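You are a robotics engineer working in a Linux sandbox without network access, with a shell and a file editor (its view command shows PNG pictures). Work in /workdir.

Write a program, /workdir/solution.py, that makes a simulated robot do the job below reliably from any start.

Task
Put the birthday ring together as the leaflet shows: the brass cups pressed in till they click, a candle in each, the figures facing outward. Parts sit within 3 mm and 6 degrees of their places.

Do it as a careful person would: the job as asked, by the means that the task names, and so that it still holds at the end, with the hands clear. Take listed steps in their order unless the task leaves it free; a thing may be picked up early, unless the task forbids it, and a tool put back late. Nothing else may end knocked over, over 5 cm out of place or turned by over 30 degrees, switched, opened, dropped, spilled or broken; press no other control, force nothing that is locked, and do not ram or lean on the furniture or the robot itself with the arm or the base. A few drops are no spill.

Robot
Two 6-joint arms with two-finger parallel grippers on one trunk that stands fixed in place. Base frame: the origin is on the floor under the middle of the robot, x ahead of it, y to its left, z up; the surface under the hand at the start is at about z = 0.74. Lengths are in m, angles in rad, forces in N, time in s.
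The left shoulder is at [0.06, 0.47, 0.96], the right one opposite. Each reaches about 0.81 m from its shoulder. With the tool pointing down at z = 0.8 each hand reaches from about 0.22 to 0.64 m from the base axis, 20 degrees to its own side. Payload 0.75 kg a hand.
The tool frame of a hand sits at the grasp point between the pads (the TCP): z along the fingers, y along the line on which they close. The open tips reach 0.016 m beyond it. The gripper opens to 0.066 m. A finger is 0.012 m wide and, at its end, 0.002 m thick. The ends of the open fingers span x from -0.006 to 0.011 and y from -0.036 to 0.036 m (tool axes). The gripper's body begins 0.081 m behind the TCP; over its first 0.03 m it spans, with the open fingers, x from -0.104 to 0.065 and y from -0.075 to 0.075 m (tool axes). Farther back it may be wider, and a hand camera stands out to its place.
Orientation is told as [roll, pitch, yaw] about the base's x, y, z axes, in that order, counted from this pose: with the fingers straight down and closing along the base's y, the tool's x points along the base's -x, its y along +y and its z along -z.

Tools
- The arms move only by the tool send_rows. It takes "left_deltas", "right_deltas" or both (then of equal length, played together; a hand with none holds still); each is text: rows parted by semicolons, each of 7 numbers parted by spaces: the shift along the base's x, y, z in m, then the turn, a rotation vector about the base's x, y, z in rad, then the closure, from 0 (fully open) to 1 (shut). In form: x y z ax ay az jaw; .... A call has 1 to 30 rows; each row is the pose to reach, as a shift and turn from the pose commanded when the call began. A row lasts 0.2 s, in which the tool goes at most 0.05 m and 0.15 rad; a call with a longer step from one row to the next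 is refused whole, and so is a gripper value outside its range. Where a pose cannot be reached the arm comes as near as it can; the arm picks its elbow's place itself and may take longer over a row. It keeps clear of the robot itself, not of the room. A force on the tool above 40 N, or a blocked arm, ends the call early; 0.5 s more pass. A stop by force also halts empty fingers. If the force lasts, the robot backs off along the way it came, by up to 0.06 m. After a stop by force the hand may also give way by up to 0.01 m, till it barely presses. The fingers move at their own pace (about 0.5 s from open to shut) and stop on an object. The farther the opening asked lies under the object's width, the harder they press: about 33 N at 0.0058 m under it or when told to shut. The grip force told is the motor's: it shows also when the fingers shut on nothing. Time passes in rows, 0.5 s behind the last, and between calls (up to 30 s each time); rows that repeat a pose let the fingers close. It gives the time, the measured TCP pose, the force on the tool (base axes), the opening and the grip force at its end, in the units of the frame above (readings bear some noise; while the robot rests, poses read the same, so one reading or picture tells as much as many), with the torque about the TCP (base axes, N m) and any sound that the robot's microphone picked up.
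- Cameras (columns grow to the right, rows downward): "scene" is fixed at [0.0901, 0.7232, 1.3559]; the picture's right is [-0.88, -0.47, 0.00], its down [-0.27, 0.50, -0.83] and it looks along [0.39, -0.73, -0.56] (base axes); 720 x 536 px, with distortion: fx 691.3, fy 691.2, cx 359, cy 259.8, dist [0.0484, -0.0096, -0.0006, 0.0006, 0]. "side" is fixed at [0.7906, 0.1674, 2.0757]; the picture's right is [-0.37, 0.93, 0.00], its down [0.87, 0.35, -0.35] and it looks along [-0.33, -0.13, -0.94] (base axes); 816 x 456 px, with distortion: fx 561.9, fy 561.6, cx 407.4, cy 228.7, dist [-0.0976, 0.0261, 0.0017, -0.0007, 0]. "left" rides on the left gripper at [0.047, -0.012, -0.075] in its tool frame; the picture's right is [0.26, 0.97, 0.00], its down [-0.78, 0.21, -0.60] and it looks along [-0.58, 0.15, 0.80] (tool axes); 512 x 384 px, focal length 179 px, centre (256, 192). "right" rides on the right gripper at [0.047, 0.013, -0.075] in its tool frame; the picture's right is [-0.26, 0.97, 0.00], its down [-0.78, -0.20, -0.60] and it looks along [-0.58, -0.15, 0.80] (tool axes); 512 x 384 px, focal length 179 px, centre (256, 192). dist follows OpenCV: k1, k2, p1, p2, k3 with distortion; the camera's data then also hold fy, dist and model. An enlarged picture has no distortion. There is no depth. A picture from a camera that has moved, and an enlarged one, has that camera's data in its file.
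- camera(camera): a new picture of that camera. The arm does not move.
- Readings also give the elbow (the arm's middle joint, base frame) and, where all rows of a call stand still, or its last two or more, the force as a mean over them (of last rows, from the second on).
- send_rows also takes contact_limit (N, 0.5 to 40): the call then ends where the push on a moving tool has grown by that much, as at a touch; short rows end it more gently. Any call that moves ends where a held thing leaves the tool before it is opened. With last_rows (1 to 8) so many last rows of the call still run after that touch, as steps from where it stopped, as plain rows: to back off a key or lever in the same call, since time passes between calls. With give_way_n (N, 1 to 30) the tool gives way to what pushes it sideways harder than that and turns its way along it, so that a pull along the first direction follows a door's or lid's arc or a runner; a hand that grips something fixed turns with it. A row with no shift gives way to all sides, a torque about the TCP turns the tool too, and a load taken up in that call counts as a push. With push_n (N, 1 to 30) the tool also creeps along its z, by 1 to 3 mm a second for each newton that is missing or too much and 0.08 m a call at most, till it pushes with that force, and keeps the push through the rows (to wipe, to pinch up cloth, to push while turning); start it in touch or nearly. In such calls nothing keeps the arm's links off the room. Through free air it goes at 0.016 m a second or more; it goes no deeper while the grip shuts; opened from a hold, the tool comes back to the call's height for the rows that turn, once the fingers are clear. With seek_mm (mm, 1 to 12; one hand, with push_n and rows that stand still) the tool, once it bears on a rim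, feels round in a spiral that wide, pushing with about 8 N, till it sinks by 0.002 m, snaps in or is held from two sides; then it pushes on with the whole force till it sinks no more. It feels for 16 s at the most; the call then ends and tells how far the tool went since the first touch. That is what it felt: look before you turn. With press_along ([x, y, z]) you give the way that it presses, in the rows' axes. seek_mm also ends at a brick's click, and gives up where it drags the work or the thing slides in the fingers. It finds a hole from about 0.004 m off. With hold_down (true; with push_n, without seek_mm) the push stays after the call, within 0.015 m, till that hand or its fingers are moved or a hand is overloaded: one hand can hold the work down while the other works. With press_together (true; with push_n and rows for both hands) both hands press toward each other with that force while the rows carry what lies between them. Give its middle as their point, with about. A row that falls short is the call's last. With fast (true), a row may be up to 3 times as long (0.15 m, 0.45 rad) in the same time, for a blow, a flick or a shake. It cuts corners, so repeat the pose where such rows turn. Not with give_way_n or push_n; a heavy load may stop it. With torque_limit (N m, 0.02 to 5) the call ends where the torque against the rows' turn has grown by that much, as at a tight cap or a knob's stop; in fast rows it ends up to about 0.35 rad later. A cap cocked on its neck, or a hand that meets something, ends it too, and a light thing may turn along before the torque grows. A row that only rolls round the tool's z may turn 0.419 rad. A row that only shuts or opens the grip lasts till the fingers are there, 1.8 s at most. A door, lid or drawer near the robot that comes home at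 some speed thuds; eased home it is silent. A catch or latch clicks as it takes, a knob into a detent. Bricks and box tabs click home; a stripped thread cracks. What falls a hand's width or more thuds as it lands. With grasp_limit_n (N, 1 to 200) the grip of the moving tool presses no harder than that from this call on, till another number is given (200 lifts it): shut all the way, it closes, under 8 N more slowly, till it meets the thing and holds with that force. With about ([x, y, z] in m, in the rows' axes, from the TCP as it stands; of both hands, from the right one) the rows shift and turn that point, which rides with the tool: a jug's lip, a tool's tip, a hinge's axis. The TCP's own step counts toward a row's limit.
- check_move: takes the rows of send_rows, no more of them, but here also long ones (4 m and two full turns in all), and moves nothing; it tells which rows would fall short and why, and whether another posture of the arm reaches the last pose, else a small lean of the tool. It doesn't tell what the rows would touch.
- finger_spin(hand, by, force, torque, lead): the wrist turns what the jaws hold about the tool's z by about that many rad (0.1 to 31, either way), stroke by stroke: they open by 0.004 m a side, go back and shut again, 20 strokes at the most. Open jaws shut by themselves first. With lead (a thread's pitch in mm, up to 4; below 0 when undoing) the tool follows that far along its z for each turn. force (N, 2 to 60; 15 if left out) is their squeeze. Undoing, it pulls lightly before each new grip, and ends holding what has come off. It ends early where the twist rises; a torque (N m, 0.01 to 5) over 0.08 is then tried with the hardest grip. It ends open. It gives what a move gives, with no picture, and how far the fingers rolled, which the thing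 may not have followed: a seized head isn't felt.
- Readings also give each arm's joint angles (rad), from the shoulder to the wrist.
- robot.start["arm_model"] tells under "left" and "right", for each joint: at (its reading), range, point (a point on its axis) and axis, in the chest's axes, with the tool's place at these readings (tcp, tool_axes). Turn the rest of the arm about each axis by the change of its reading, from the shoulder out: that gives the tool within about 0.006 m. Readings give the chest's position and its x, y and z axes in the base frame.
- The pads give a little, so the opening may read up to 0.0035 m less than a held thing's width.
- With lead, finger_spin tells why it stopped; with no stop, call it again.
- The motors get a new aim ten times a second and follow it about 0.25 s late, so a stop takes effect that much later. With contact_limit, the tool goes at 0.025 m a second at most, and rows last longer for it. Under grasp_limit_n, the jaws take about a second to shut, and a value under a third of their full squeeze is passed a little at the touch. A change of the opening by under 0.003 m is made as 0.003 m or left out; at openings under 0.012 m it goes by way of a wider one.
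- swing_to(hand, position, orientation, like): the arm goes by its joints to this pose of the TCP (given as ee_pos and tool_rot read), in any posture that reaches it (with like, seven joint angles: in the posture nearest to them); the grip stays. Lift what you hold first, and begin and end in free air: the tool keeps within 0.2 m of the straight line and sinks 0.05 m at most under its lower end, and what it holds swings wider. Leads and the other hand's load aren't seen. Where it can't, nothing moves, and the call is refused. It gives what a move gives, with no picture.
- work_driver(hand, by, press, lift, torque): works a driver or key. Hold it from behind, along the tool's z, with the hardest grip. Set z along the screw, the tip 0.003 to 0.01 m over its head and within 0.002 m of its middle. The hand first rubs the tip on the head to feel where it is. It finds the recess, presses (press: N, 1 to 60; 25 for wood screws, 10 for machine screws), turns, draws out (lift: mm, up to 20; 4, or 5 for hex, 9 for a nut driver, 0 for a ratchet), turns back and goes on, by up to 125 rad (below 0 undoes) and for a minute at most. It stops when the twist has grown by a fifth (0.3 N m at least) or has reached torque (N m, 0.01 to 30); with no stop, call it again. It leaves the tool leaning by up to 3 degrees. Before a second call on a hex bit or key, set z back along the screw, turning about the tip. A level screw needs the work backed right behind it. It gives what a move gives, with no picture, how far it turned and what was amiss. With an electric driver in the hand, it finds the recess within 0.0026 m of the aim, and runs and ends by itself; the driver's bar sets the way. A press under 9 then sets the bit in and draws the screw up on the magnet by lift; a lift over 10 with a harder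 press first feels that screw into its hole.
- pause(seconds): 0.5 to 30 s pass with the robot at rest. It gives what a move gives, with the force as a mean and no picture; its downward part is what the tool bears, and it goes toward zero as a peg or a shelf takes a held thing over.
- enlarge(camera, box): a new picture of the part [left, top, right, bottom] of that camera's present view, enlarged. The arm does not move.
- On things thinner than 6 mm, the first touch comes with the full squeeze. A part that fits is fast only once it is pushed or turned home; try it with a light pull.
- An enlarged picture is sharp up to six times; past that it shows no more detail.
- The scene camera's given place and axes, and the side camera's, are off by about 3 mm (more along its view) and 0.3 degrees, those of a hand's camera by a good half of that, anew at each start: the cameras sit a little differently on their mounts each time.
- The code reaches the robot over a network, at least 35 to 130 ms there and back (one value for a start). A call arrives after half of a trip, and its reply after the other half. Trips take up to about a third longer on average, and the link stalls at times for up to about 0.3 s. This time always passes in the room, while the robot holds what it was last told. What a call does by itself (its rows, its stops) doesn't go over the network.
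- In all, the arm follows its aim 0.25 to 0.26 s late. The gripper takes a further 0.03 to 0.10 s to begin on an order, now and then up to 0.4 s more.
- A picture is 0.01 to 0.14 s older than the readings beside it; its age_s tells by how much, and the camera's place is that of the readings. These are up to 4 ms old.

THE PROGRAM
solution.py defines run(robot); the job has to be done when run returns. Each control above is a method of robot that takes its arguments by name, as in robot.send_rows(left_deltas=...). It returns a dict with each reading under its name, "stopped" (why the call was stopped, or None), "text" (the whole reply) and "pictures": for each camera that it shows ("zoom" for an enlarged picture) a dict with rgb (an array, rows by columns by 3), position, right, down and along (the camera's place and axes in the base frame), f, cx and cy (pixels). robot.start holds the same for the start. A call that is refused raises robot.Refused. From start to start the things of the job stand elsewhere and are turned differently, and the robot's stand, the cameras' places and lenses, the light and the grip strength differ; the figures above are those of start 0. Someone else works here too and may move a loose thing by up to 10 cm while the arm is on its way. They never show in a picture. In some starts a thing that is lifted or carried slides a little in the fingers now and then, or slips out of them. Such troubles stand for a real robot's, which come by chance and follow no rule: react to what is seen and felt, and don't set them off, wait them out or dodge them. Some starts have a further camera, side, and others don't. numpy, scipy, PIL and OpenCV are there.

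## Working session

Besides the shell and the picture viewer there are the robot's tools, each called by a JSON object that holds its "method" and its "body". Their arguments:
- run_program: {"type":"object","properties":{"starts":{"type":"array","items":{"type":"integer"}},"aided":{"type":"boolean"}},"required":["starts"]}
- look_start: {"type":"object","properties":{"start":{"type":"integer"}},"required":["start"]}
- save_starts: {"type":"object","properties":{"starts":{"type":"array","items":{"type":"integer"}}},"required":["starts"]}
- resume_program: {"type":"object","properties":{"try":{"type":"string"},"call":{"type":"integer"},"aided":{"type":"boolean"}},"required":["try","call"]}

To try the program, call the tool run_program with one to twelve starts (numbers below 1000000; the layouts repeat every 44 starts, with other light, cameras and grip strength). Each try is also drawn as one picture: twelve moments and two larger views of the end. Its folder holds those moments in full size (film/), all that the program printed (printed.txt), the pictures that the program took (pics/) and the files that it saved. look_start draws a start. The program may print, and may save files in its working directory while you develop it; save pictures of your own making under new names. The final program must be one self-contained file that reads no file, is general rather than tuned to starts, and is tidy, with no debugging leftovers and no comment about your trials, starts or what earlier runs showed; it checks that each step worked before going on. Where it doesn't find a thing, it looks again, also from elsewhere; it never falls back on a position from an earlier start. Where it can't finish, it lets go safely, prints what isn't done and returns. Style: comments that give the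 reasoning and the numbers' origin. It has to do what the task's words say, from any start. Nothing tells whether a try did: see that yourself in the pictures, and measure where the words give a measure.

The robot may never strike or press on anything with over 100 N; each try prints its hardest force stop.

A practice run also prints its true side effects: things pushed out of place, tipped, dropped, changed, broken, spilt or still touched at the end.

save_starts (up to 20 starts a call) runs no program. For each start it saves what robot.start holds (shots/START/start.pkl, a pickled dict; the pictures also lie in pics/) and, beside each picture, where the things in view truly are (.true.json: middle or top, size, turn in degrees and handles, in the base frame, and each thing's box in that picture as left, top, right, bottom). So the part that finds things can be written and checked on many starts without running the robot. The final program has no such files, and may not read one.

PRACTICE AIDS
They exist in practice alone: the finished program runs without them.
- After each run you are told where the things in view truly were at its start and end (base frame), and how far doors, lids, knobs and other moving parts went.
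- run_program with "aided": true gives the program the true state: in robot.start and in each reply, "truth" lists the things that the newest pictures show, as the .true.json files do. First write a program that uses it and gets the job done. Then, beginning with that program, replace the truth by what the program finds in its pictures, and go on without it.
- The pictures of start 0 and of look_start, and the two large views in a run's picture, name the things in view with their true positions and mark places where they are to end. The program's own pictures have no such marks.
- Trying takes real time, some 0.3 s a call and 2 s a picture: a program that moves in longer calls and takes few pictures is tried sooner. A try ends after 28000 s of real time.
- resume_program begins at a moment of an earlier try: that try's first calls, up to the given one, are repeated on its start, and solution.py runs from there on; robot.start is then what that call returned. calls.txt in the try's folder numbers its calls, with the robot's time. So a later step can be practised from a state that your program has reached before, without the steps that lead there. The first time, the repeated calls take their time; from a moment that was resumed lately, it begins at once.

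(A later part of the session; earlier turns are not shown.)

```bash
cd /workdir; cat src/j_errand.py
```

```text
from i_plan import *


# ---------------------------------------------------------------- picking and placing

TIPS = np.array([(x, 0, 16) for x in (-1, 7.3)]) * MM    # the ends of the fingers' last edge
# The chamfers take a part from 2 mm off. After three misses at the middle, it is tried round it.
TRIES = np.vstack([np.zeros((3, 2)), arc(0, 0, 1.5, 0, 576, 5)]) * MM
OVER_RING = UP * (RING_HEIGHT + 15 * MM)


def lowest_tip(tool):
    return TIPS[apply(tool, TIPS)[:, 2].argmin()]


class Errand:
    """One pick and place. While the part is gripped, held is its pose in the tool frame."""

    def __init__(self, world, thing, move):
        self.world, self.thing, self.kind, self.move = world, thing, thing.kind, move
        self.arm, self.grip, self.opening = move.arm, move.grip, move.grip.opening(move.skew)
        self.held = self.origin = None

    def over(self, tool, T):
        """A tool pose raised till the fingertips are 15 mm over the part at T."""
        top = outline_of(self.kind, T)[:, 2].max()
        return shifted(tool, UP * (top + 15 * MM - apply(tool, TIPS)[:, 2].min()))

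    def holds(self):
        # The pads give, so the opening reads up to 3.5 mm under the part's width.
        return self.held is not None and -4.5 * MM < self.arm.width - self.grip.width < 3 * MM

    def check(self, moved=True):
        """Make sure that a move ran to its end with the part still in the fingers."""
        if self.held is not None:
            self.thing.put(self.arm.T @ self.held)
            if not self.holds():
                raise Missing(self.thing, "slipped out of the fingers")
        if not moved:
            raise Trouble(f"the {self.arm.name} arm was stopped: {self.arm.stop}")

    def approach(self):
        """Look at the part from close above; False if the move has to be planned again."""
        arm, thing, planned = self.arm, self.thing, self.move.start
        self.world.use(arm)
        thing.T, arm.jaw = planned, 1 - self.opening / OPEN
        self.world.travel(arm, self.over(self.grip.tool(planned, self.move.skew), planned))
        self.origin, = self.world.measure(arm.close_view(outline_of(self.kind, planned)), [thing], 5 * MM)
        off = difference(thing.T, planned)
        return norm(off[:2]) < 4 * MM and norm(off[3:]) < 8 * DEG

    def grasp(self):
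        """Shut the fingers on the part; returns its pose in the tool frame."""
        arm, tool = self.arm, self.grip.tool(self.origin, self.move.skew)
        self.check(arm.glide(tool, 0.008))
        for _ in range(5):
            # Sideways the fingers centre the part; along their width and length they do not.
            if norm(((arm.T[:3, 3] - tool[:3, 3]) @ tool[:3, :3]) * [1, 0.7, 1]) > 2.2 * MM:
                step = arm.joints(tool) - arm.q
                self.check(arm.nudge(step * (np.abs(step) > [0.001, 0.001, 0.002, 0.01, 0.008, 0.02])))
        if norm(arm.T[:3, 3] - tool[:3, 3]) > 5 * MM:
            raise Missing(self.thing, "cannot be reached by the fingers")
        pinch = apply(inverse(arm.T) @ tool, PINCH)
        arm.set_jaw(0)
        return shifted(inverse(self.grip.T), (pinch - PINCH) * [1, 0, 1])

    def open_up(self):
        """Open the fingers and rise clear of the part."""
        arm = self.arm
        arm.set_jaw(self.opening)
        self.check(arm.lift(self.over(arm.T, self.thing.T)[2, 3] - arm.T[2, 3]))

    def draw(self, shift):
        """Slide a part of the ring a little way along the table, without taking it out of its seat."""
        self.origin = pose(self.move.start[:3, :3], self.origin[:3, 3])
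        tool = shifted(self.origin, shift + UP * MM) @ inverse(self.grasp())
        self.check(self.arm.dip(tool, PINCH, height=1 * MM) and self.arm.relax())
        self.open_up()

    def pick(self):
        self.held = self.grasp()
        self.check()
        self.check(self.arm.lift(0.03))
        self.see_held(self.arm.close_view(outline_of(self.kind, self.thing.T)), self.move.skew)

    def see_held(self, view, skew=0.0):
        """Fit the held part; between the pads it can slide and swivel, but hardly move across them.
        Friction may have kept a part that was taken askew from turning all the way."""
        tool = view.tool

        def fitted(T, x=0.0, z=0.0, swivel=0.0, twist=0.7 * DEG, yaw=0.0):
            pinch = apply(tool, PINCH)
            T = pose(turn(tool[:3, 1] * swivel + UP * yaw), pinch + tool[:3, :3] @ [x, 0, z]) @ shifted(T, -pinch)
            prior = spread([2 * MM, 0.4 * MM, 1.3 * MM], [twist, 3 * DEG, twist], tool[:3, :3])
            # That holds at the pinch, and is carried over to the part's origin.
            lever = np.eye(6)
            lever[:3, 3:] = cross(np.eye(3), pinch - T[:3, 3]).T
            body = Body(self.kind, T, lever.T @ prior @ lever)
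            fit([view], [body], None, (), narrowing(3 * MM * view.f / 0.1))
            return body

        body = max((fitted(tool @ self.held, twist=0.7 * DEG + abs(skew) / 4, yaw=-angle)
                    for angle in {0, skew / 2, skew}), key=lambda body: body.score)
        for _ in range(3):
            # A part that has slid by more than 3 mm is found only from a start that is nearer to it.
            # Most parts then score about 0.5, but a cup's circles still fit when it has swivelled.
            if body.score > (0.94 if self.kind == "cup" else 0.68):
                break
            starts = itertools.product((0, -4 * MM, 4 * MM), (0, 4 * MM), (0, -8 * DEG, 8 * DEG))
            bodies = [fitted(body.T, *start, 1.5 * DEG) for start in starts]
            if self.kind == "cup" and lean_of(self.origin) > 10 * DEG:
                # Taken lying, a cup may point anywhere, as the pads touch only its rim.
                tilted = turned(body.T, UP * CUP_HEIGHT, tiltings(8 * DEG, 32 * DEG))
                bodies += [fitted(T, twist=3 * DEG) for T in tilted]
            best = max(bodies, key=lambda body: body.score)
            if best.score < body.score + 0.05 or best.matched <= body.matched:
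                break
            body = best
        if body.score < FITS:
            raise Missing(self.thing, "cannot be made out in the fingers")
        self.held = inverse(tool) @ body.T

    def carry(self, T):
        try:
            self.world.travel(self.arm, T @ inverse(self.held), self.thing, self.held)
        finally:
            self.check()

    def hover(self, T):
        """Bring the held part to a pose, and see how it lies in the fingers there."""
        self.carry(T)
        self.see_held(self.arm.close_view(outline_of(self.kind, self.thing.T)))

    def bring_to(self, T):
        """The tool's pose that puts the held part at T, or at the nearest pose that looks the same."""
        now = self.arm.T @ self.held
        if self.kind in ("cup", "candle") and T[2, 2] > 0.9:
            T = pose(aligning(now[:3, 2], T[:3, 2]) @ now[:3, :3], T[:3, 3])
        else:
            T = min(twins(self.kind, T), key=lambda twin: norm(difference(twin, now)[3:]))
        return T @ inverse(self.held)

    def height_over(self, T):
        return (self.arm.T @ self.held)[2, 3] - T[2, 3]

    def sinks_into(self, seat):
        """Go down till something bears the part, and tell whether it has then come to its seat."""
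        moved = self.arm.sink(self.height_over(seat) + 4 * MM)
        seated = self.height_over(seat) < 4.5 * MM
        self.check(moved or seated)
        return seated

    def let_go(self, base=None):
        self.arm.relax()
        self.thing.put(self.arm.T @ self.held, base)
        self.held = None
        self.open_up()

    def put_down(self, T):
        arm, thing = self.arm, self.thing
        self.hover(shifted(T, UP * 15 * MM))
        self.check(arm.glide(shifted(T, UP * 3 * MM) @ inverse(self.held), 0.004))
        if not self.sinks_into(T):
            raise Trouble(f"something lies under the {thing}")
        self.let_go()
        thing.T = shifted(T, (thing.T[:3, 3] - T[:3, 3]) * [1, 1, 0])
        self.world.measure(arm.close_view(outline_of(self.kind, thing.T)), [thing])

    def insert(self, locate, point, span=0.0):
        """Lower the part into its seat, which locate looks for, with the given point of it first."""
        arm, depth = self.arm, DEPTH[self.kind]
        for offset in TRIES:
            seat = locate()
            entry = shifted(seat, np.r_[offset, depth - 1 * MM])
            self.check(arm.dip(self.bring_to(entry), apply(self.held, point), span))
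            if self.sinks_into(seat):
                return
            # The part stands on the rim of its seat. That tells its height, and so its distance
            # along the line of sight, which is what a picture tells least well.
            sight = unit(apply(arm.T @ self.held, point) - (arm.T @ arm.eye)[:3, 3])
            lower = 0.6 * np.clip(self.height_over(seat) - depth + 1 * MM, -3 * MM, 3 * MM)
            self.held = shifted(self.held, sight @ arm.T[:3, :3] * lower / max(-sight[2], 0.6))
            self.check(arm.lift(max(depth + 12 * MM - self.height_over(seat), 5 * MM)))
        raise Missing(self.thing, "does not go in")

    def see_past(self, quarter, points, hover):
        """Where a quarter is, seen from near a hovering pose of the held part, but so that neither
        it nor the hand hides these points of the quarter's own frame."""
        arm, tool, points = self.arm, hover @ inverse(self.held), apply(quarter.T, points)
        whole = HandView(arm, arm.frame)
        cover = cv2.dilate(whole.hidden | whole.draw(SOLIDS[self.kind], arm.T @ self.held), np.ones((7, 7)))
        room = self.world.room(self.thing)
        load = np.vstack([hand_points(arm, arm.width), apply(self.held, part_points(self.kind))])

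        def worth(T):
            pixels = whole.project(apply(arm.T @ inverse(T), points))
            shown = np.mean(whole.inside(pixels, 10) & ~whole.lookup(cover, pixels))
            # The flatter the line of sight, the more an error in height shows as one in place.
            sight = (T @ arm.eye)[:3, 3] - points.mean(0)
            slant = max(norm(sight[:2]) / sight[2] - max(0.5, np.tan(lean_of(T @ pose(DOWN))) + 0.3), 0)
            return min(shown, 0.85) - slant - norm(T[:3, 3] - tool[:3, 3]) / 0.2

        steps = np.array([-110, -80, -60, -40, -25, -12, 0, 12, 25, 40, 60, 80, 110]) * MM
        poses = sorted((shifted(tool, (x, y, z)) for x in steps for y in steps for z in (0, 0.02, 0.04)), key=worth)
        best = next((T for T in poses[::-1] if arm.reaches(T) and room.clearance(apply(T, load)) >= 8 * MM
                     and arm.joints(T)[2] > min(arm.joints(tool)[2], EASY_ELBOW) - 0.02), tool)
        self.carry(best @ self.held)
        return self.world.measure(arm.close_view(points, 0.025), [quarter], held=(self.thing, self.held))[0]

    def plug(self, quarter, seat):
        """Set a cup, candle or figure into a quarter, in whose frame seat is its pose."""
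        depth = DEPTH[self.kind]
        mouth = apply(seat, np.insert(arc(0, 0, CUP_RIM, 0, 360, 24), 2, depth, axis=1))
        raised = UP * (depth + 12 * MM)

        def locate():
            T = self.see_past(quarter, mouth, shifted(self.move.end, raised)) @ seat
            self.hover(self.bring_to(shifted(T, raised)) @ self.held)
            return T

        self.insert(locate, np.zeros(3))
        self.let_go(quarter)

    def see_end(self, quarter, end):
        """Where a quarter is, seen by its knob or its socket."""
        rim = SOLIDS[self.kind][0].rings[-1]
        return self.see_past(quarter, rim[norm(rim - end) < 0.055], shifted(self.move.end, OVER_RING))

    def join(self, before):
        """Lower a quarter's knob into the socket before it."""
        def locate():
            seat = self.see_end(before, SOCKET) @ NEXT_QUARTER
            self.hover(shifted(seat, OVER_RING))
            return seat

        self.insert(locate, KNOB, 0.04)
        self.let_go()
        self.thing.T = before.T @ NEXT_QUARTER

    def close_ring(self, before, after):
        """Lower the last quarter into both joints. The play of the others leaves its gap up to 4 mm
        off. So it goes in tilted, knob first, which draws the quarter before it along till its own
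        socket, 9 mm higher, is over the knob after it."""
        arm = self.arm
        for offset in TRIES:
            seat = self.see_end(before, SOCKET) @ NEXT_QUARTER
            first, second = apply(seat, KNOB), apply(self.see_end(after, KNOB), KNOB)
            level = aligning(unit(apply(seat, SOCKET) - first), unit(second - first)) @ seat[:3, :3]
            tilted = level @ rot_y(4.5 * DEG)
            self.hover(pose(tilted, first - tilted @ KNOB + OVER_RING))
            knob_in, socket_in = (pose(tilted, place - tilted @ end + np.r_[offset, RING_HEIGHT - 1 * MM])
                                  for end, place in ((KNOB, first), (SOCKET, second)))
            self.check(arm.dip(self.bring_to(knob_in), apply(self.held, KNOB), 0.06))
            self.check(arm.glide(self.bring_to(shifted(knob_in, -UP * 4.5 * MM))))
            self.check(arm.dip(self.bring_to(socket_in), apply(self.held, SOCKET), 0.06, 4.5 * MM))
            seat = pose(level, second - level @ SOCKET)
            self.check(arm.glide(self.bring_to(shifted(seat, UP * 8 * MM))))
            if self.sinks_into(seat):
                self.let_go()
                self.thing.T = seat
                return
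            self.check(arm.lift(OVER_RING[2] - self.height_over(seat)))
        raise Missing(self.thing, "does not go in")

    def give_up(self):
        """After trouble: put back what is still held, and get the hand clear."""
        arm = self.arm
        if self.holds():
            self.carry(shifted(self.origin, UP * 0.03))
            with contextlib.suppress(Trouble):
                self.see_held(arm.close_view(outline_of(self.kind, self.thing.T)))
            if self.kind == "candle" and self.origin[2, 2] > 0.9:
                self.insert(lambda: self.origin, np.zeros(3))      # into the hole in its rack
            else:
                self.check(arm.dip(self.bring_to(shifted(self.origin, UP * 15 * MM)), self.held[:3, 3]))
                self.sinks_into(self.origin)
            self.let_go()
            self.thing.T = self.origin
        else:
            self.held = None
            arm.set_jaw(max(self.opening, arm.width))
            arm.lift(0.04)

    def abandon(self):
        """Set down what is held wherever the hand is."""
        if self.holds():
            self.arm.sink(outline_of(self.kind, self.arm.T @ self.held)[:, 2].min() - TABLE + 4 * MM)
        self.held = None
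        self.give_up()
```

View /workdir/runs/058_start308/film.png

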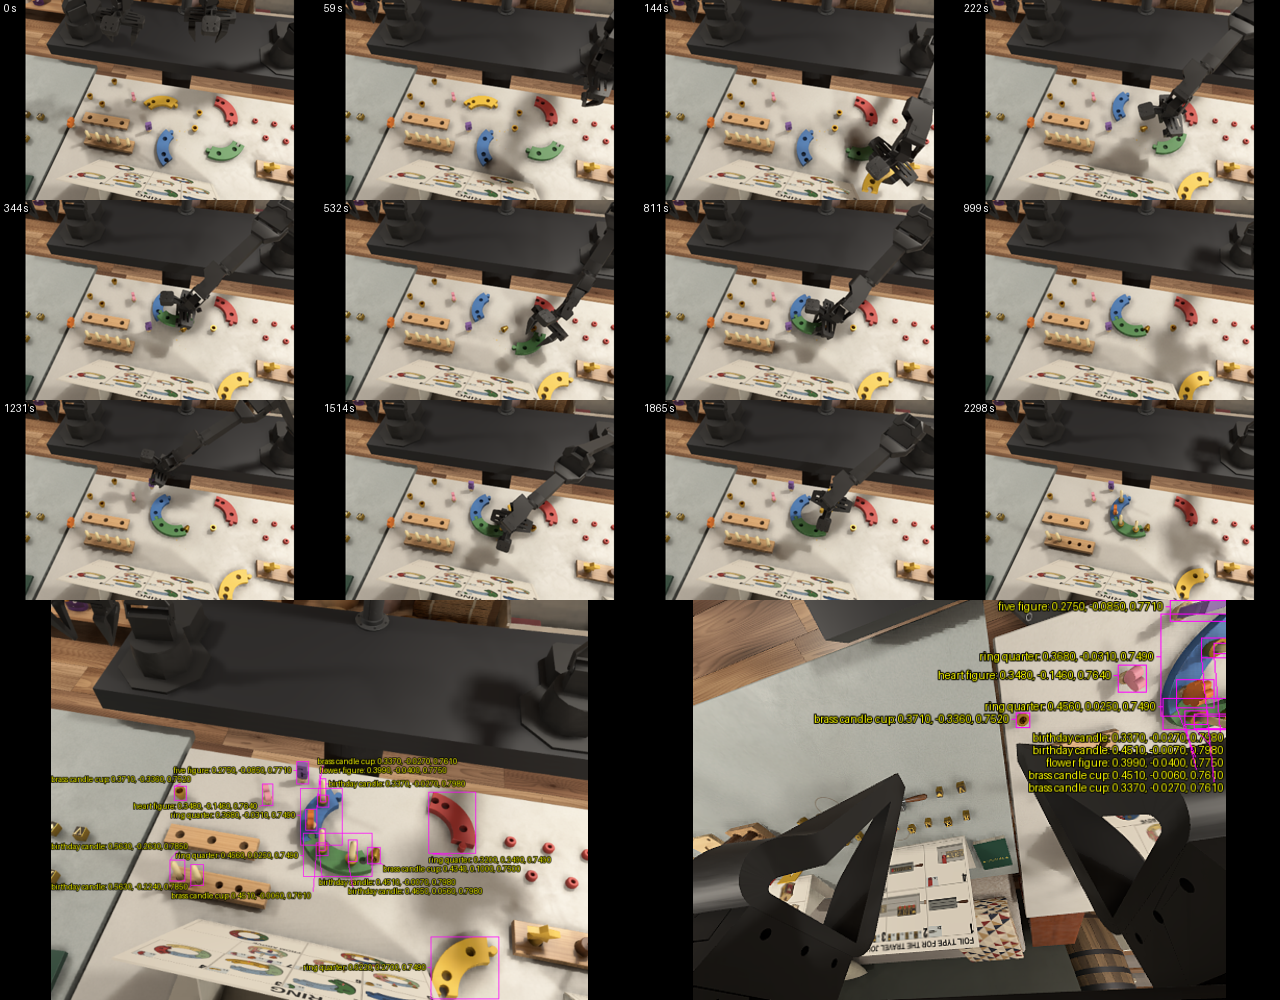

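```bash
cd /workdir; cat src/h_world.py
```

```text
from g_room import *


# ---------------------------------------------------------------- what the robot knows

# Where the right hand looks in a survey (the left one mirrors it): the point on the table, and the
# tool's yaw, lean and direction of lean in degrees. The postures differ in every joint, which the
# calibration needs, and they show each part of the table from several sides.
SURVEY = [(0.27, -0.22, 0, 0, 0), (0.45, -0.30, -90, 0, 0), (0.47, -0.20, 20, 10, 30),
          (0.66, -0.32, 0, 25, 0), (0.48, -0.14, 90, 10, 0), (0.50, 0.14, 150, 35, 60),
          (0.30, 0.10, 30, 25, 80), (0.42, 0.02, -60, 20, 70), (0.74, -0.05, 10, 50, 20)]
PARK = (0.29, -0.45, 1.08)         # in front of the arm's own shoulder, over everything
# How far the calibrated camera may still lie from its true pose.
CAMERA_SPREAD = spread([1.5 * MM, 1.5 * MM, 2 * MM], 0.3 * DEG)


# The share of a part's outline that has to fit. Parts that are there score 0.7 to 1 in a close
# picture, and a bare spot or a part that lies some millimetres off scores under 0.5.
FITS = 0.55
APART = 20 * MM                    # quarters that are seen this far from their joint have left it


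class Missing(Trouble):
    """A part is not where it was thought to be."""

    def __init__(self, thing, text="is not where it was"):
        super().__init__(f"the {thing} {text}")
        self.thing = thing


class Stuck(Trouble):
    """There is no way on with what is known of the table."""


class Thing:
    """One of the ring's parts. In a quarter's hole, it goes along with that quarter, its base."""

    def __init__(self, kind, T):
        self.kind, self.local, self.base = kind, T, None
        self.seated = self.clicked = False

    def __str__(self):
        return self.kind + " quarter" * (self.kind in QUARTERS)

    @property
    def T(self):
        return self.local if self.base is None else self.base.T @ self.local

    @T.setter
    def T(self, T):
        self.local = T if self.base is None else inverse(self.base.T) @ T

    def put(self, T, base=None):
        self.base, self.T = base, T

    def body(self, shift, offset):
        """A body to fit, which starts at an offset and may lie about shift from there."""
        # What is seen of a quarter may leave its place along its arc open; joined, it rarely turns.
        T, yaw = shifted(self.T, offset), shift / 0.2 if self.seated and self.kind in QUARTERS else 5 * DEG
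        if self.base is None:
            return resting_body(self.kind, T, shift, yaw)
        return Body(self.kind, T, spread(shift, [3 * DEG, 3 * DEG, yaw]), DEPTH[self.kind] + 0.5 * MM)


def outline_of(kind, T):
    return apply(T, corners(kind))


def narrowing(reach):
    """Search distances in pixels for a fit that may start this far off."""
    return [r for r in (reach, reach / 2, reach / 4) if r > 4] + [4, 3]


class World:
    """The arms and what they have seen, with moves that keep clear of all of it."""

    def __init__(self, robot):
        self.arms = [Arm(robot, name) for name in ("right", "left")]
        self.things, self.working = [], None
        self.table = self.first_table = self.fixed = None
        self.tours = 0

    def of_kind(self, *kinds):
        return [thing for thing in self.things if thing.kind in kinds]

    @property
    def ring(self):
        return [quarter for quarter in self.of_kind(*QUARTERS) if quarter.seated]

    def known(self, *without):
        return [(thing.kind, thing.T) for thing in self.things if thing not in without]

    def room(self, *without):
        return Room(np.vstack([columns(*part) for part in self.known(*without)]), self.fixed)

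    def parking(self, arm):
        return pose(DOWN, np.array(PARK) * [1, arm.side, 1])

    def tour(self):
        """Pictures of the whole table from 0.29 m above it; each tour turns the cameras anew."""
        self.use(None)
        spin = rot_z((0, 45, -45)[self.tours % 3] * DEG)
        self.tours += 1
        views = []
        for arm in self.arms:
            arm.jaw = 0.0
            for x, y, yaw, lean, toward in SURVEY:
                R = tool_axes(yaw * DEG * arm.side, lean * DEG, toward * DEG * arm.side)
                place = np.array([x, y * arm.side, TABLE]) + R[:, 2] * 0.29 / R[2, 2] - R[:, 0] * 0.025
                arm.follow(evenly(arm.q, np.clip(arm.joints(pose(R @ spin, place)), LOWEST, HIGHEST)))
                views.append(arm.wide_view())
            arm.follow(evenly(arm.q, arm.joints(self.parking(arm))))
        return views

    def begin(self):
        """Calibrate the arms on the quarters, and find everything."""
        for arm in self.arms:
            arm.swing(arm.joints(self.parking(arm)))
        for _ in range(3):
            views = self.tour()
            if calibrate(self.arms, views):
                return self.survey(views)
        raise Trouble("the four quarters were not all found")

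    def survey(self, views=()):
        """Find the ring and all loose parts afresh, and map what else stands on the table."""
        views = list(views) or self.tour()
        for looks_left in (1, 0):
            self.things = [thing for thing in self.things if thing.seated]
            self.spot_ring(views)
            for kind in QUARTERS + FIGURES + ("cup", "candle"):
                if wanted := COUNTS[kind] - len(self.of_kind(kind)):
                    self.things += [Thing(kind, T) for T in self.sought(views, kind, wanted, AREA, 0.4)]
            if len(self.things) == sum(COUNTS.values()) or not looks_left:
                break
            views += self.tour()
        self.table = Table(views, self.known())
        self.first_table, self.fixed = self.first_table or self.table, fixed_room(self.table)

    def sought(self, views, kind, wanted, area, least, *lost):
        """The likeliest poses at which some views show parts of a kind that are not known.

        Other brass things look much like a cup on its side. So a part counts as less likely where
        it does not stand upright, or where something foreign stood at first.
        """
        def belief(body, colour_score):
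            upright = body.T[2, 2] > 0.9
            foreign = first and not first.room_at(body.T[:2, 3]) and not (upright and kind == "candle")
            return body.score * colour_score * (1 if upright else 0.6) * (0.5 if foreign else 1)

        known, first = self.known(*lost), self.first_table
        found = [(belief(*item), item[0]) for item in find(views, kind, wanted, area, known, bool(first))]
        taken, poses, middle = [T for other, T in known if other == kind], [], CORES[kind].mean(0)
        for chance, body in sorted(found, key=lambda item: -item[0]):
            if body.score > least and chance > 0.27 and all(
                    norm(apply(T, middle) - apply(body.T, middle)) > 15 * MM for T in taken + poses):
                poses.append(body.T)
        return poses[:wanted]

    def spot(self, thing, views, area):
        """Note where some views show a loose part, if they show it."""
        found = self.sought(views, thing.kind, 1, area, FITS, thing)
        if found:
            thing.put(found[0])
        return bool(found)

    def spot_ring(self, views, area=AREA):
        """Note where some views show the joined quarters, if they do. From afar one of them may be
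        fitted a centimetre along its arc, so all move as the middlemost does, unless they lie apart."""
        ring = self.ring
        seen = {quarter: T for quarter in ring for T in self.sought(views, quarter.kind, 1, area, FITS, *ring)}
        if not seen:
            return False
        moves = [T @ inverse(quarter.T) for quarter, T in seen.items()]
        places = np.array([quarter.T[:3, 3] for quarter in ring])
        move = min(moves, key=lambda a: sum(norm(apply(a, places) - apply(b, places)).sum() for b in moves))
        for quarter in ring:
            quarter.T = move @ quarter.T
            if norm(seen.get(quarter, quarter.T)[:2, 3] - quarter.T[:2, 3]) > APART:
                quarter.T = seen[quarter]
        return len(seen) >= min(len(ring), 3)

    def viewpoints(self, point, aside, distance):
        """Clear poses from which a camera sees a point at this distance, by an angle aside from
        the fingers' direction: the arm, the pose and the direction of sight for each."""
        room, found = self.room(), []
        for arm in self.arms:
            hand, away = hand_points(arm, OPEN), point - arm.shoulder
            sight = unit(np.array([-np.sin(aside), -arm.eye[1, 3] / 0.1, np.cos(aside)]))
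            for yaw in np.arange(0, 360, 30) * DEG:
                for lean in np.array([0, 20, 40]) * DEG:
                    R = tool_axes(yaw, lean, np.arctan2(away[1], away[0]))
                    T = pose(R, point - R @ (sight * distance + arm.eye[:3, 3]))
                    points = apply(T, hand)
                    if (arm.reaches(T, 0.05) and points[:, 2].min() > TABLE + 0.03
                            and room.clearance(points) >= MARGINS[-1]):
                        found.append((arm, T, R @ sight))
        return found

    def go_and_look(self, arm, T):
        self.use(arm)
        arm.jaw = 0.0
        self.travel(arm, T)

    def look_from(self, point, distance):
        """Bring a camera to this distance from a point, each time from as different a side as can
        be, six times at the most. Yields the arm."""
        options, sights = self.viewpoints(point, 14 * DEG, distance), []

        def worth(option):
            arm, T, sight = option
            effort = 0.04 * norm(arm.joints(T) - arm.q) + 0.1 * (arm is not self.working)
            return (norm(sight - sights).min() if sights else -0.5 * norm(sight + UP)) - effort

        for _ in range(min(len(options), 6)):
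            arm, T, sight = max(options, key=worth)
            sights.append(sight)
            self.go_and_look(arm, T)
            yield arm

    def look_round(self, centre):
        return (arm.wide_view() for arm in self.look_from(np.r_[centre[:2], TABLE], 0.27))

    def see_ring(self):
        """Measure the quarters against each other, in one enlarged picture of each from over their middle."""
        ring = self.ring
        arm = next(self.look_from(np.mean([quarter.T[:3, 3] for quarter in ring], 0), 0.27), None)
        if arm is None:
            raise Stuck("no camera can be brought over the ring")
        first, *more = (arm.close_view(outline_of(quarter.kind, quarter.T), 6 * MM) for quarter in ring)
        self.measure(first, ring, more=more)

    def close_looks(self, point, outline):
        """Close pictures of a point: from where the hand is, if it is near, and from two more sides."""
        if self.working and norm(self.working.T[:3, 3] - point) < 0.1:
            yield self.working.close_view(outline, 0.025)
        for _, arm in zip(range(2), self.look_from(point, 0.18)):
            yield arm.close_view(outline, 0.025)

    def find_again(self, thing):
        """Search for a part round where it was last, and then everywhere. If it is one of the
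        joined quarters, the others will have moved with it."""
        joined = thing.seated = thing in self.ring
        centre, views = np.mean([part.T[:2, 3] for part in (self.ring if joined else [thing])], 0), []
        area = (np.maximum(centre - 0.2, AREA[0]), np.minimum(centre + 0.2, AREA[1]))
        for view in self.look_round(centre):
            views.append(view)
            if len(views) % 3 == 0 and (self.spot_ring(views, area) if joined else self.spot(thing, views, area)):
                return
        self.survey()

    def read_five(self, five):
        """Tell the five's front from its back, which only a picture of its face can."""
        middle = apply(five.T, [0, 0, 40 * MM])
        options = self.viewpoints(middle, 40 * DEG, 0.19) + self.viewpoints(middle, 20 * DEG, 0.17)
        options.sort(key=lambda option: -abs(option[2] @ five.T[:3, 1]) - 0.1 * (option[0] is self.working))
        lead = 0
        for arm, T, _ in options[:12:3]:
            self.go_and_look(arm, T)
            view = arm.close_view(outline_of("five", five.T))
            ways = [resting_body("five", five.T @ pose(rot_z(angle)), 3 * MM, 5 * DEG) for angle in (0, np.pi)]
            for body in ways:
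                fit([view], [body], None, self.known(five), narrowing(5 * MM * view.f / 0.18))
            if max(body.score for body in ways) > FITS:
                lead += ways[0].matched - ways[1].matched
            if abs(lead) > 0.12 * ways[0].count:
                five.T = five.T @ pose(rot_z(np.pi * (lead < 0)))
                return
        raise Missing(five, "cannot be read")

    def use(self, arm):
        """Only one arm is over the table at a time."""
        if self.working not in (None, arm):
            self.travel(self.working, self.parking(self.working))
        self.working = arm
        if arm is not None:
            # The robot may have reset the arm's aim unasked, and rows would carry that error along.
            arm.swing(arm.aim)

    def route(self, arm, goal, held, grip):
        """Up, across and down to a pose, as low as leaves room: what slips out should not fall far."""
        room, start = self.room(held), arm.T
        points = hand_points(arm, max(arm.width, OPEN * (1 - arm.jaw)))
        if held is not None:
            points = np.vstack([points, apply(grip, part_points(held.kind))])
        for rise in (0, 0.01, 0.02, 0.035, 0.05, 0.07, 0.09, 0.12, 0.16, 0.22):
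            level = min(start[2, 3], goal[2, 3]) + rise
            up, down = ([arm.joints(T)] + arm.upward(T, level - T[2, 3]) * int(level > T[2, 3])
                        for T in (start, goal))
            across = evenly(up[-1], down[-1])
            checked = np.linspace(up[-1], down[-1], 3 * len(across) + 1)
            swept = apply(np.array([arm.tool(q) for q in checked]), points)
            if swept[..., 2].min() > TABLE + 10 * MM and room.clearance(swept).min() >= 12 * MM:
                break
        return up[1:] + across + down[-2::-1]

    def travel(self, arm, goal, held=None, grip=None):
        for _ in range(4):
            if arm.follow(self.route(arm, goal, held, grip)):
                return
            # Only with the elbow stretched can its friction alone have stopped the move.
            if arm.q[2] > EASY_ELBOW or "force" not in arm.stop:
                break
        raise Stuck(f"the {arm.name} arm was stopped on its way: {arm.stop}")

    def measure(self, view, things, slack=4 * MM, held=None, more=()):
        """Fit things to a picture, and to more from the same place, and note where they are. The poses
        returned are those at which the arm, by its own calibration, will meet them; its errors so drop out."""
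        arm, views = view.arm, [view, *more]
        cups = [cup for cup in self.of_kind("cup") if cup.seated and cup.base in things and cup not in things]
        others = self.known(*things, *cups, held and held[0]) + ([(held[0].kind, arm.T @ held[1])] if held else [])
        # A fit finds a small part from 4 mm off, so where it fails it starts anew from all round.
        starts = [(np.zeros(3), slack), (np.zeros(3), 2.5 * slack)]
        starts += [(np.r_[offset, 0] * MM, slack) for radius, count in ((5, 7), (10, 13))
                   for offset in arc(0, 0, radius, 0, 360, count)[1:]]
        results = []
        for offset, shift in starts:
            bodies = [thing.body(shift, offset) for thing in things]
            for thing, body in zip(things, bodies):
                body.cups = [cup.local for cup in cups if cup.base is thing]
            fit(views, bodies, CAMERA_SPREAD, others, narrowing(shift * view.f / view.depth(things[0].T[:3, 3])))
            results.append((min(bodies, key=lambda body: body.score), bodies, arm.tool(view.q) @ inverse(view.tool)))
            for each in views:
                each.place()
            if results[-1][0].score > FITS + 0.15 or not results[-1][0].count:
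                break
        worst, bodies, own = max(results, key=lambda result: result[0].score)
        if worst.score < FITS:
            raise Missing(things[bodies.index(worst)])
        if things[0] in self.ring:
            # Joined quarters move together.
            shift = bodies[0].T[:3, 3] - things[0].T[:3, 3]
            for quarter in self.ring:
                quarter.T = shifted(quarter.T, shift)
        for thing, body in zip(things, bodies):
            thing.T = body.T
        return [own @ body.T for body in bodies]
```

```bash
cd /workdir; cat src/i_plan.py
```

```text
from h_world import *


# ---------------------------------------------------------------- planning

# What the leaflet shows in each quarter's two holes: first the one near its knob.
LEAFLET = {"blue": ("cup", "flower"), "green": ("cup", "cup"), "yellow": ("five", "cup"),
           "red": ("cup", "heart")}
MOVE_COST = 6.0                    # of one more pick and place, on the scale of the grips' costs


def quarter_places(ring):
    return [ring @ pose(rot_z(i * np.pi / 2)) @ pose(None, (0, RING_RADIUS, 0)) for i in range(4)]


def seat_in(hole, kind):
    """The pose of a cup or figure in a quarter's hole; a figure's front faces outward."""
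    return pose(rot_z(np.pi + (22.5 if hole else -22.5) * DEG), HOLES[hole] - UP * DEPTH[kind])


def gap_between(a, b):
    """The least distance between two sets of upright cylinders, or between each of several a and b."""
    gaps = norm(a[..., :, None, :2] - b[:, :2]) - a[..., :, None, 2] - b[:, 2]
    return gaps.min((-1, -2), initial=1.0)


class Stand:
    """A pose at which a part rests, with what each grip costs each arm there."""

    def __init__(self, world, kind, T, room, extra=0.0, skew=0.0):
        self.kind, self.T, self.skew = kind, T, skew
        costs, self.poses = zip(*(grip_costs(arm, kind, T, room, skew) for arm in world.arms))
        self.costs = np.array(costs) + np.array([grip.cost for grip in GRIPS[kind]]) / 2 + extra

    def to(self, other):
        return (self.costs + other.costs).min()


def picking_stands(world, thing, room):
    """The stands of a loose part. One that is hard to get at can be taken askew and set down nearer:
    each degree of skew brings a leaning hand's wrist up to 3 mm closer to its shoulder."""
    straight = Stand(world, thing.kind, thing.T, room)
    extras = {skew: MOVE_COST * (0.7 + (skew / 20) ** 2) for skew in (7, -7, 14, -14, 25, -25)}
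    return [straight] + [Stand(world, thing.kind, thing.T, room, extra, skew * DEG)
                         for skew, extra in extras.items() if straight.costs.min() > extra + 2]


def pressing_room(room):
    """To press, the soft arm aims up to 5 cm lower still, and that too has to clear the deck."""
    return Room(base=room, deck=DECK[1] + 0.05)


def pressing_stand(world, T, room):
    """What it costs to press on a cup in each of its grips' poses; a leaning wrist gives way."""
    return Stand(world, "cup", T, room, np.array([(grip.lean / 8) ** 2 for grip in GRIPS["cup"]]))


class Move:
    """The best single pick and place between two stands."""

    def __init__(self, world, start, end, final):
        i, j = np.unravel_index((start.costs + end.costs).argmin(), start.costs.shape)
        self.arm, self.grip, self.final = world.arms[i], GRIPS[start.kind][j], final
        self.start, self.end, self.skew = start.poses[i][j], end.poses[i][j], start.skew


def spare_places(world, thing, keep_out):
    """Poses on bare table, well apart from all else, at which a part can be put down for a while."""
    kind = thing.kind
    rests = resting_poses(kind)
    rests = rests[:1] if thing.T[2, 2] > 0.9 else [T for T in rests if T[2, 2] > -0.9]
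    others = np.vstack([columns(*part) for part in world.known(thing)] + [keep_out] * (keep_out is not None))
    cells = world.table.cells[::5, ::5].reshape(-1, 2)
    reach = np.array([norm(cells - arm.shoulder[:2]) for arm in world.arms])
    keep = (reach.min(0) < 0.6) & (world.table.room_at(cells) > 25 * MM) & (cells[:, 0] > DECK[0] + 0.05)
    cells, reach = cells[keep], reach[:, keep]
    places = []
    for rest in rests:
        is_round = kind in ("cup", "candle") and rest[2, 2] > 0.9
        if kind == "candle" and is_round:
            continue               # a candle is too slender to be left standing on the table
        for yaw in [0] if is_round else np.arange(0, 360, 45) * DEG:
            T = pose(rot_z(yaw)) @ rest
            shape = columns(kind, T)[::3 if kind in QUARTERS or T[2, 2] < 0.9 else 1]
            shapes = shape + np.pad(cells, ((0, 0), (0, 2)))[:, None]
            gap = np.minimum(gap_between(shapes, others),
                             (world.table.room_at(shapes[..., :2]) - shape[:, 2]).min(1))
            # Room to work in counts most, then being near the part and in reach of both arms.
            cost = ((0.025 / np.maximum(gap, 1e-6)) ** 2 + 2 * norm(cells - thing.T[:2, 3])
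                    + 10 * np.maximum(reach - 0.54, 0).sum(0))
            cost[gap < 12 * MM] = np.inf
            for _ in range(10 if is_round else 3):
                if np.isfinite(cost.min(initial=np.inf)):
                    best = cells[cost.argmin()]
                    places.append(shifted(T, np.r_[best, 0]))
                    cost[norm(cells - best) < 0.07] = np.inf
    return places


def plan_move(world, thing, goal, keep_out=None, tight=False):
    """The first move on the cheapest way to the goal, or None. With a cylinder to keep out of, the
    move is to a spare place outside it. In a tight pick the fingers may brush the part's neighbours."""
    aside = keep_out is not None
    room = world.room(thing)
    starts = picking_stands(world, thing, room.tightened() if tight else room)
    end = Stand(world, thing.kind, goal, room)

    def last(stand):
        # A cup that was taken lying may sit askew in the fingers. The table forgives that; a hole does not.
        return np.inf if thing.kind == "cup" and lean_of(stand.T) > 10 * DEG else stand.to(end)

    direct = np.inf if aside else last(starts[0])
    if direct < 2 * MOVE_COST:
        return Move(world, starts[0], end, True)
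    stands = [Stand(world, thing.kind, T, room) for T in spare_places(world, thing, keep_out)]
    # A part set aside has only to be out of the way, so a goal that is blocked now does not count.
    left = np.array([min(last(stand), 50 if aside else np.inf) for stand in stands])
    between = np.array([[a.to(b) for b in stands] for a in stands]) + MOVE_COST
    for _ in range(2 if stands else 0):
        left = np.minimum(left, (between + left).min(1))
    total = np.array([[start.to(stand) for stand in stands] for start in starts]) + MOVE_COST + left
    if total.min(initial=np.inf) < direct:
        i, j = np.unravel_index(total.argmin(), total.shape)
        return Move(world, starts[i], stands[j], False)
    return Move(world, starts[0], end, True) if np.isfinite(direct) else None


def in_the_way(world, ring):
    """The loose parts that lie where the ring, or a quarter that comes before them, is to go."""
    places = [columns(kind, T)[::2] for kind, T in zip(QUARTERS, quarter_places(ring))]
    joined = len(world.ring)
    blocking = []
    for thing in world.things:
        shape = columns(thing.kind, thing.T)
        if thing.kind in QUARTERS:
            gaps = [gap_between(shape[::2], place) for place in places[joined:QUARTERS.index(thing.kind)]]
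        else:
            gaps = norm(shape[:, :2] - ring[:2, 3]) - shape[:, 2] - 104 * MM
        if not thing.seated and min(gaps, default=1.0) < 12 * MM:
            blocking.append(thing)
    return blocking


def plan_ring(world):
    """Where to build the ring: on bare table, in easy reach, with few parts to clear away first."""
    cells = world.table.cells[::4, ::4].reshape(-1, 2)
    cells = cells[(world.table.room_at(cells) > 0.118) & (cells[:, 0] > DECK[0] + 0.13)]
    # Cups, candles and figures are set best with the hand upright, which it is to 0.55 m out.
    far = np.array([norm(cells - arm.shoulder[:2]) + RING_RADIUS for arm in world.arms])
    candles = np.mean([thing.T[:3, 3] for thing in world.of_kind("candle")], 0)
    nearer = np.argmin([norm(candles - arm.shoulder) for arm in world.arms])
    effort = (np.maximum(far[nearer] - 0.55, 0) / 0.03) ** 2 + (np.maximum(far[1 - nearer] - 0.62, 0) / 0.04) ** 2
    rough = []
    for i in np.argsort(effort)[:120]:
        for yaw in np.arange(0, 360, 30) * DEG:
            ring = flat(*cells[i], yaw)
            rough.append((effort[i] + MOVE_COST * len(in_the_way(world, ring)), ring))
    rough.sort(key=lambda item: item[0])
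    chosen = []
    for cost, ring in rough:
        if len(chosen) < 24 and all(norm(difference(ring, other) * [30, 30, 0, 0, 0, 2]) > 1 for _, other in chosen):
            chosen.append((cost, ring))
    starts = {thing: Stand(world, thing.kind, thing.T, world.room(thing))
              for thing in world.of_kind(*QUARTERS, *FIGURES)}
    room = pressing_room(world.fixed)

    def exact(cost, ring):
        places = dict(zip(QUARTERS, quarter_places(ring)))
        for kind, held in LEAFLET.items():
            for hole in np.flatnonzero(np.array(held) == "cup"):
                cost += min(pressing_stand(world, places[kind] @ seat_in(hole, "cup"), room).costs.min(), 20)
        for thing, start in starts.items():
            goal = places.get(thing.kind)
            for kind, held in LEAFLET.items():
                if thing.kind in held:
                    goal = places[kind] @ seat_in(held.index(thing.kind), thing.kind)
            end = Stand(world, thing.kind, goal, world.fixed)
            cost += min(start.to(end), min(start.costs.min(), 20) + end.costs.min() + 1.5 * MOVE_COST)
        return cost

    return min(chosen, key=lambda item: exact(*item))[1] if chosen else None
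```

```bash
cd /workdir; tail -60 runs/058_start350/calls.txt | awk '{printf "%s %s %s | ",$1,$2,$4}'; echo; ls runs/058_start350/pics | grep png | tail -12; ls runs/058_start350; cat src/g_room.py
```

```text
569 793.8 send_rows | 570 794.5 send_rows | 571 795.5 send_rows | 572 796.4 send_rows | 573 797.4 send_rows | 574 798.3 send_rows | 575 799.2 send_rows | 576 800.1 send_rows | 577 802.7 send_rows | 578 802.7 enlarge | 579 803.5 swing_to | 580 809.0 send_rows | 581 810.5 send_rows | 582 810.6 enlarge | 583 812.6 swing_to | 584 817.0 send_rows | 585 817.1 enlarge | 586 819.1 send_rows | 587 820.5 send_rows | 588 822.5 send_rows | 589 822.5 enlarge | 590 825.4 send_rows | 591 825.4 enlarge | 592 827.4 send_rows | 593 828.4 send_rows | 594 829.3 send_rows | 595 830.1 send_rows | 596 830.9 send_rows | 597 831.7 send_rows | 598 832.6 send_rows | 599 833.4 swing_to | 600 834.4 send_rows | 601 834.4 enlarge | 602 836.2 send_rows | 603 837.2 send_rows | 604 837.9 send_rows | 605 838.7 send_rows | 606 839.4 send_rows | 607 840.4 send_rows | 608 841.2 swing_to | 609 842.2 send_rows | 610 842.4 enlarge | 611 844.2 send_rows | 612 845.2 send_rows | 613 845.9 send_rows | 614 846.8 send_rows | 615 847.6 send_rows | 616 848.3 send_rows | 617 849.1 send_rows | 618 849.8 send_rows | 619 850.8 send_rows | 620 851.5 swing_to | 621 852.5 send_rows | 622 853.6 send_rows | 623 854.6 send_rows | 624 855.5 send_rows | 625 856.5 send_rows | 626 858.8 send_rows | 627 864.3 send_rows | 628 867.0 send_rows | 
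602_zoom.png
605_zoom.png
609_zoom.png
611_zoom.png
613_zoom.png
625_zoom.png
629_zoom.png
633_zoom.png
637_zoom.png
639_zoom.png
649_zoom.png
658_zoom.png
calls.txt
film
film.png
pics
printed.txt
solution.py
from f_table import *


# ---------------------------------------------------------------- room for the hands

MARGINS = np.array([1.5, 3, 5, 8, 12, 18]) * MM
# Front edge and top of the slab on which the arms stand. The top is taken 10 mm too high, since
# a sinking hand aims that far under itself and the robot will not aim into its own body.
DECK = (0.177, 0.843)
# The gripper's body as boxes in the right tool's frame (mm), measured in pictures of it: the
# fingers' rail, the camera, the second camera's case and the wrist.
BODY = [((-28, 28), (-75, 75), (-106, -81)), ((20, 65), (2, 24), (-88, -64)),
        ((-110, -25), (-22, 22), (-142, -95)), ((-30, 30), (-25, 25), (-200, -106))]


def spaced(low, high, step=8.0):
    return np.linspace(low, high, int(np.ceil((high - low) / step)) + 1)


def box_points(*spans):
    """Points on the faces of a box, closer together than a candle is thick."""
    points = np.stack(np.meshgrid(*(spaced(*span) for span in spans)), -1).reshape(-1, 3)
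    return points[((points == points.min(0)) | (points == points.max(0))).any(1)]


BODY_POINTS = np.vstack([box_points(*box) for box in BODY]) * MM


def finger_points(width):
    points = []
    for z in spaced(FINGER[0, 0], FINGER[-1, 0], 5.5):
        x0, x1, y0, y1 = (np.interp(z, FINGER[:, 0], column) for column in FINGER.T[1:])
        points.append(box_points((x0, x1), (y0, y1), (z, z)) * MM + [0, width / 2, 0])
    return np.vstack(points + [p * [1, -1, 1] for p in points])


def hand_points(arm, width):
    return np.vstack([finger_points(width), BODY_POINTS * [1, arm.side, 1]])


def part_points(kind):
    return np.vstack([corners(kind)[::2], CORES[kind]])


class Room:
    """Heights of all that stands on the table, one map for each margin by which it is grown.

    Everything counts as solid down to the table, so a pose that is clear can be reached from above.
    """

    ORIGIN, SHAPE, PIXEL = np.array([0.0, -0.75]), (640, 1000), 1.5 * MM

    def __init__(self, cylinders=np.zeros((0, 4)), base=None, deck=DECK[1]):
        self.maps = np.zeros((len(MARGINS), *self.SHAPE), np.float32)
        cylinders = cylinders[np.argsort(cylinders[:, 3])]
        centres = np.rint((cylinders[:, :2] - self.ORIGIN) / self.PIXEL * 8).astype(int).tolist()
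        for heights, margin in zip(self.maps, MARGINS):
            for (row, column), (_, _, radius, top) in zip(centres, cylinders):
                cv2.circle(heights, (column, row), int((radius + margin) / self.PIXEL * 8),
                           top + margin, -1, shift=3)
            rows = int((DECK[0] + margin) / self.PIXEL) + 1
            heights[:rows] = np.maximum(heights[:rows], deck + margin)
        if base is not None:
            np.maximum(self.maps, base.maps, out=self.maps)

    def tightened(self):
        """The room with 3 mm off every side of every thing, which is about what the maps overstate."""
        room = Room()
        room.maps = ndimage.grey_erosion(self.maps, (1, 5, 5))
        return room

    def clearance(self, points):
        """The widest margin that a set of points keeps, for each of several sets; 0 if none."""
        cells = np.rint((points[..., :2] - self.ORIGIN) / self.PIXEL).astype(int)
        rows, cols = np.moveaxis(np.clip(cells, 0, np.array(self.SHAPE) - 1), -1, 0)
        clear = [(points[..., 2] > heights[rows, cols]).all(-1) for heights in self.maps]
        return np.r_[0, MARGINS][np.sum(clear, 0)]


def fixed_room(table):
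    """The room that the racks, other people's things, the leaflet and the robot's deck leave."""
    cylinders = [table.columns]
    if table.leaflet is not None:
        u, v = np.meshgrid(spaced(-LEAFLET_SIZE[0] / 2, LEAFLET_SIZE[0] / 2, 4 * MM),
                           spaced(0, LEAFLET_SIZE[1], 8 * MM))
        face = apply(table.leaflet, np.c_[u.ravel(), v.ravel(), np.zeros(u.size)])
        cylinders.append(np.insert(face, 2, 3 * MM, axis=1))
    return Room(np.vstack(cylinders))


# ---------------------------------------------------------------- grips

PINCH = np.array([2.5, 0.0, 8.0]) * MM     # where the pads press, in the tool frame


class Grip:
    """A way to hold a part: the tool's pose in the part's frame, with the width that it pinches."""

    def __init__(self, point, yaw, lean, width, cost=0.0, back=0.0):
        R = rot_z(yaw) @ rot_y(lean * DEG) @ DOWN
        self.T = pose(R, np.asarray(point) * MM - R @ PINCH - R[:, 2] * back * MM)
        self.width, self.lean = width * MM, lean
        # A leaning hand hides more of the work, and its errors grow.
        self.cost = cost + (min(abs(lean), 70) / 20) ** 2

    def opening(self, skew=0.0):
        """7 mm to spare on each side, and more for the ends of a part that stands askew."""
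        return min(self.width + (14 + 42 * abs(np.sin(skew))) * MM, OPEN)

    def tool(self, T, skew=0.0):
        """The tool's poses for a part at the poses T, turned by skew about the upright through the pinch."""
        tools = T @ self.T
        turned = pose(rot_z(skew)) @ tools
        turned[..., :3, 3] += ((tools - turned) @ np.r_[PINCH, 1])[..., :3]
        return turned


def grips_of(kind):
    """Grips lean only about the line on which the fingers close, so the pads stay flat on the part."""
    leans = (0, 8, -8, 16, -16, 24, -24, 32, -32, 40, -40)
    if kind in QUARTERS:
        return [Grip((82 * np.sin(at * DEG), 82 * np.cos(at * DEG) - 82, 11.5), yaw - at * DEG, lean, 44,
                     (at / 25) ** 2)
                for at in (0, 14, -14, 28, -28) for yaw in (0, np.pi) for lean in leans + (48, -48)]
    # The steep grips take a part that lies on its side. Up to 54 degrees they can also set it on
    # its foot; the others only move it to where those reach it.
    steep = tuple(side * lean for lean in (45, 54, 72, 90, 108, 126) for side in (1, -1))
    if kind == "cup":
        return ([Grip((0, 0, 24), 0, lean, 25) for lean in leans]
                + [Grip((0, 0, 23), 0, lean, 25) for lean in steep + (135, -135)])
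    if kind == "candle":
        return ([Grip((0, 0, 55), 0, lean, 12) for lean in leans]
                + [Grip((0, 0, 50), 0, lean, 12, back=6) for lean in steep])
    yaws = (0, np.pi) if kind == "five" else (0,)
    height, widest, across = {"five": (48, 36, 25), "flower": (42, 35.6, 39), "heart": (36, 37.5, 42)}[kind]
    return ([Grip((0, 0, height), yaw, lean, 12) for yaw in yaws for lean in leans + (48, -48)]
            + [Grip((0, 0, widest), yaw + np.pi / 2, lean, across, 3, back=5)
               for yaw in yaws for lean in steep + (0, 20, -20, 35, -35)])


GRIPS = {kind: grips_of(kind) for kind in COUNTS}


def twins(kind, T):
    """The poses in which a part looks as it does at T."""
    if kind in QUARTERS or kind == "five":
        return T[None]
    # Round parts are counted from a level y axis, along which fingers can close on a lying one.
    first = np.arctan2(-T[2, 1], -T[2, 0]) if kind not in FIGURES and abs(T[2, 2]) < 0.9 else 0.0
    angles = first + np.arange(0, 360, 180 if kind in FIGURES else 15) * DEG
    return np.array([T @ pose(rot_z(angle)) for angle in angles])


def grip_costs(arm, kind, T, room, skew=0.0):
    """For each grip of a part at T, what it costs this arm (inf: impossible) and the part's pose."""
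    poses = twins(kind, T)
    costs, chosen = np.full(len(GRIPS[kind]), np.inf), [T] * len(GRIPS[kind])
    shapes = {}
    for i, grip in enumerate(GRIPS[kind]):
        tools, opening = grip.tool(poses, skew), grip.opening(skew)
        raised = tools + pose(None, UP * 0.05) - np.eye(4)
        index = np.flatnonzero((np.abs(tools[:, 2, 1]) < 0.35) & (tools[:, 2, 2] < -np.cos(56 * DEG)))
        index = index[arm.reaches(tools[index], 0.03) & arm.reaches(raised[index], -0.06)]
        # The pads are 12 mm wide, so the wider the part, the less askew they can take it.
        if len(index) == 0 or abs(skew) > np.arctan(12 * MM / grip.width):
            continue
        if opening not in shapes:
            shapes[opening] = hand_points(arm, opening)
        points = apply(tools[index], shapes[opening])
        heights = points[..., 2] - TABLE
        clearance = room.clearance(points) * (heights.min(1) > -MM) * (heights[:, -len(BODY_POINTS):].min(1) > 6 * MM)
        q = arm.joints(tools[index])
        # Clearance counts most; then an elbow neither stretched nor folded, a straight wrist and level fingers.
        cost = ((9 * MM / np.maximum(clearance, 1e-6)) ** 2 + (np.maximum(1.15 - q[:, 2], 0) / 0.2) ** 2
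                + (np.maximum(EASY_ELBOW - q[:, 2], 0) / 0.05) ** 2 + (np.maximum(q[:, 2] - 2.1, 0) / 0.3) ** 2
                + 0.5 * q[:, 3] ** 2 + 0.3 * (q[:, 5] / 2) ** 2 + (tools[index, 2, 1] / 0.1) ** 2)
        if clearance.max() > 0:
            costs[i], chosen[i] = cost.min(), poses[index[cost.argmin()]]
    return costs, chosen
```

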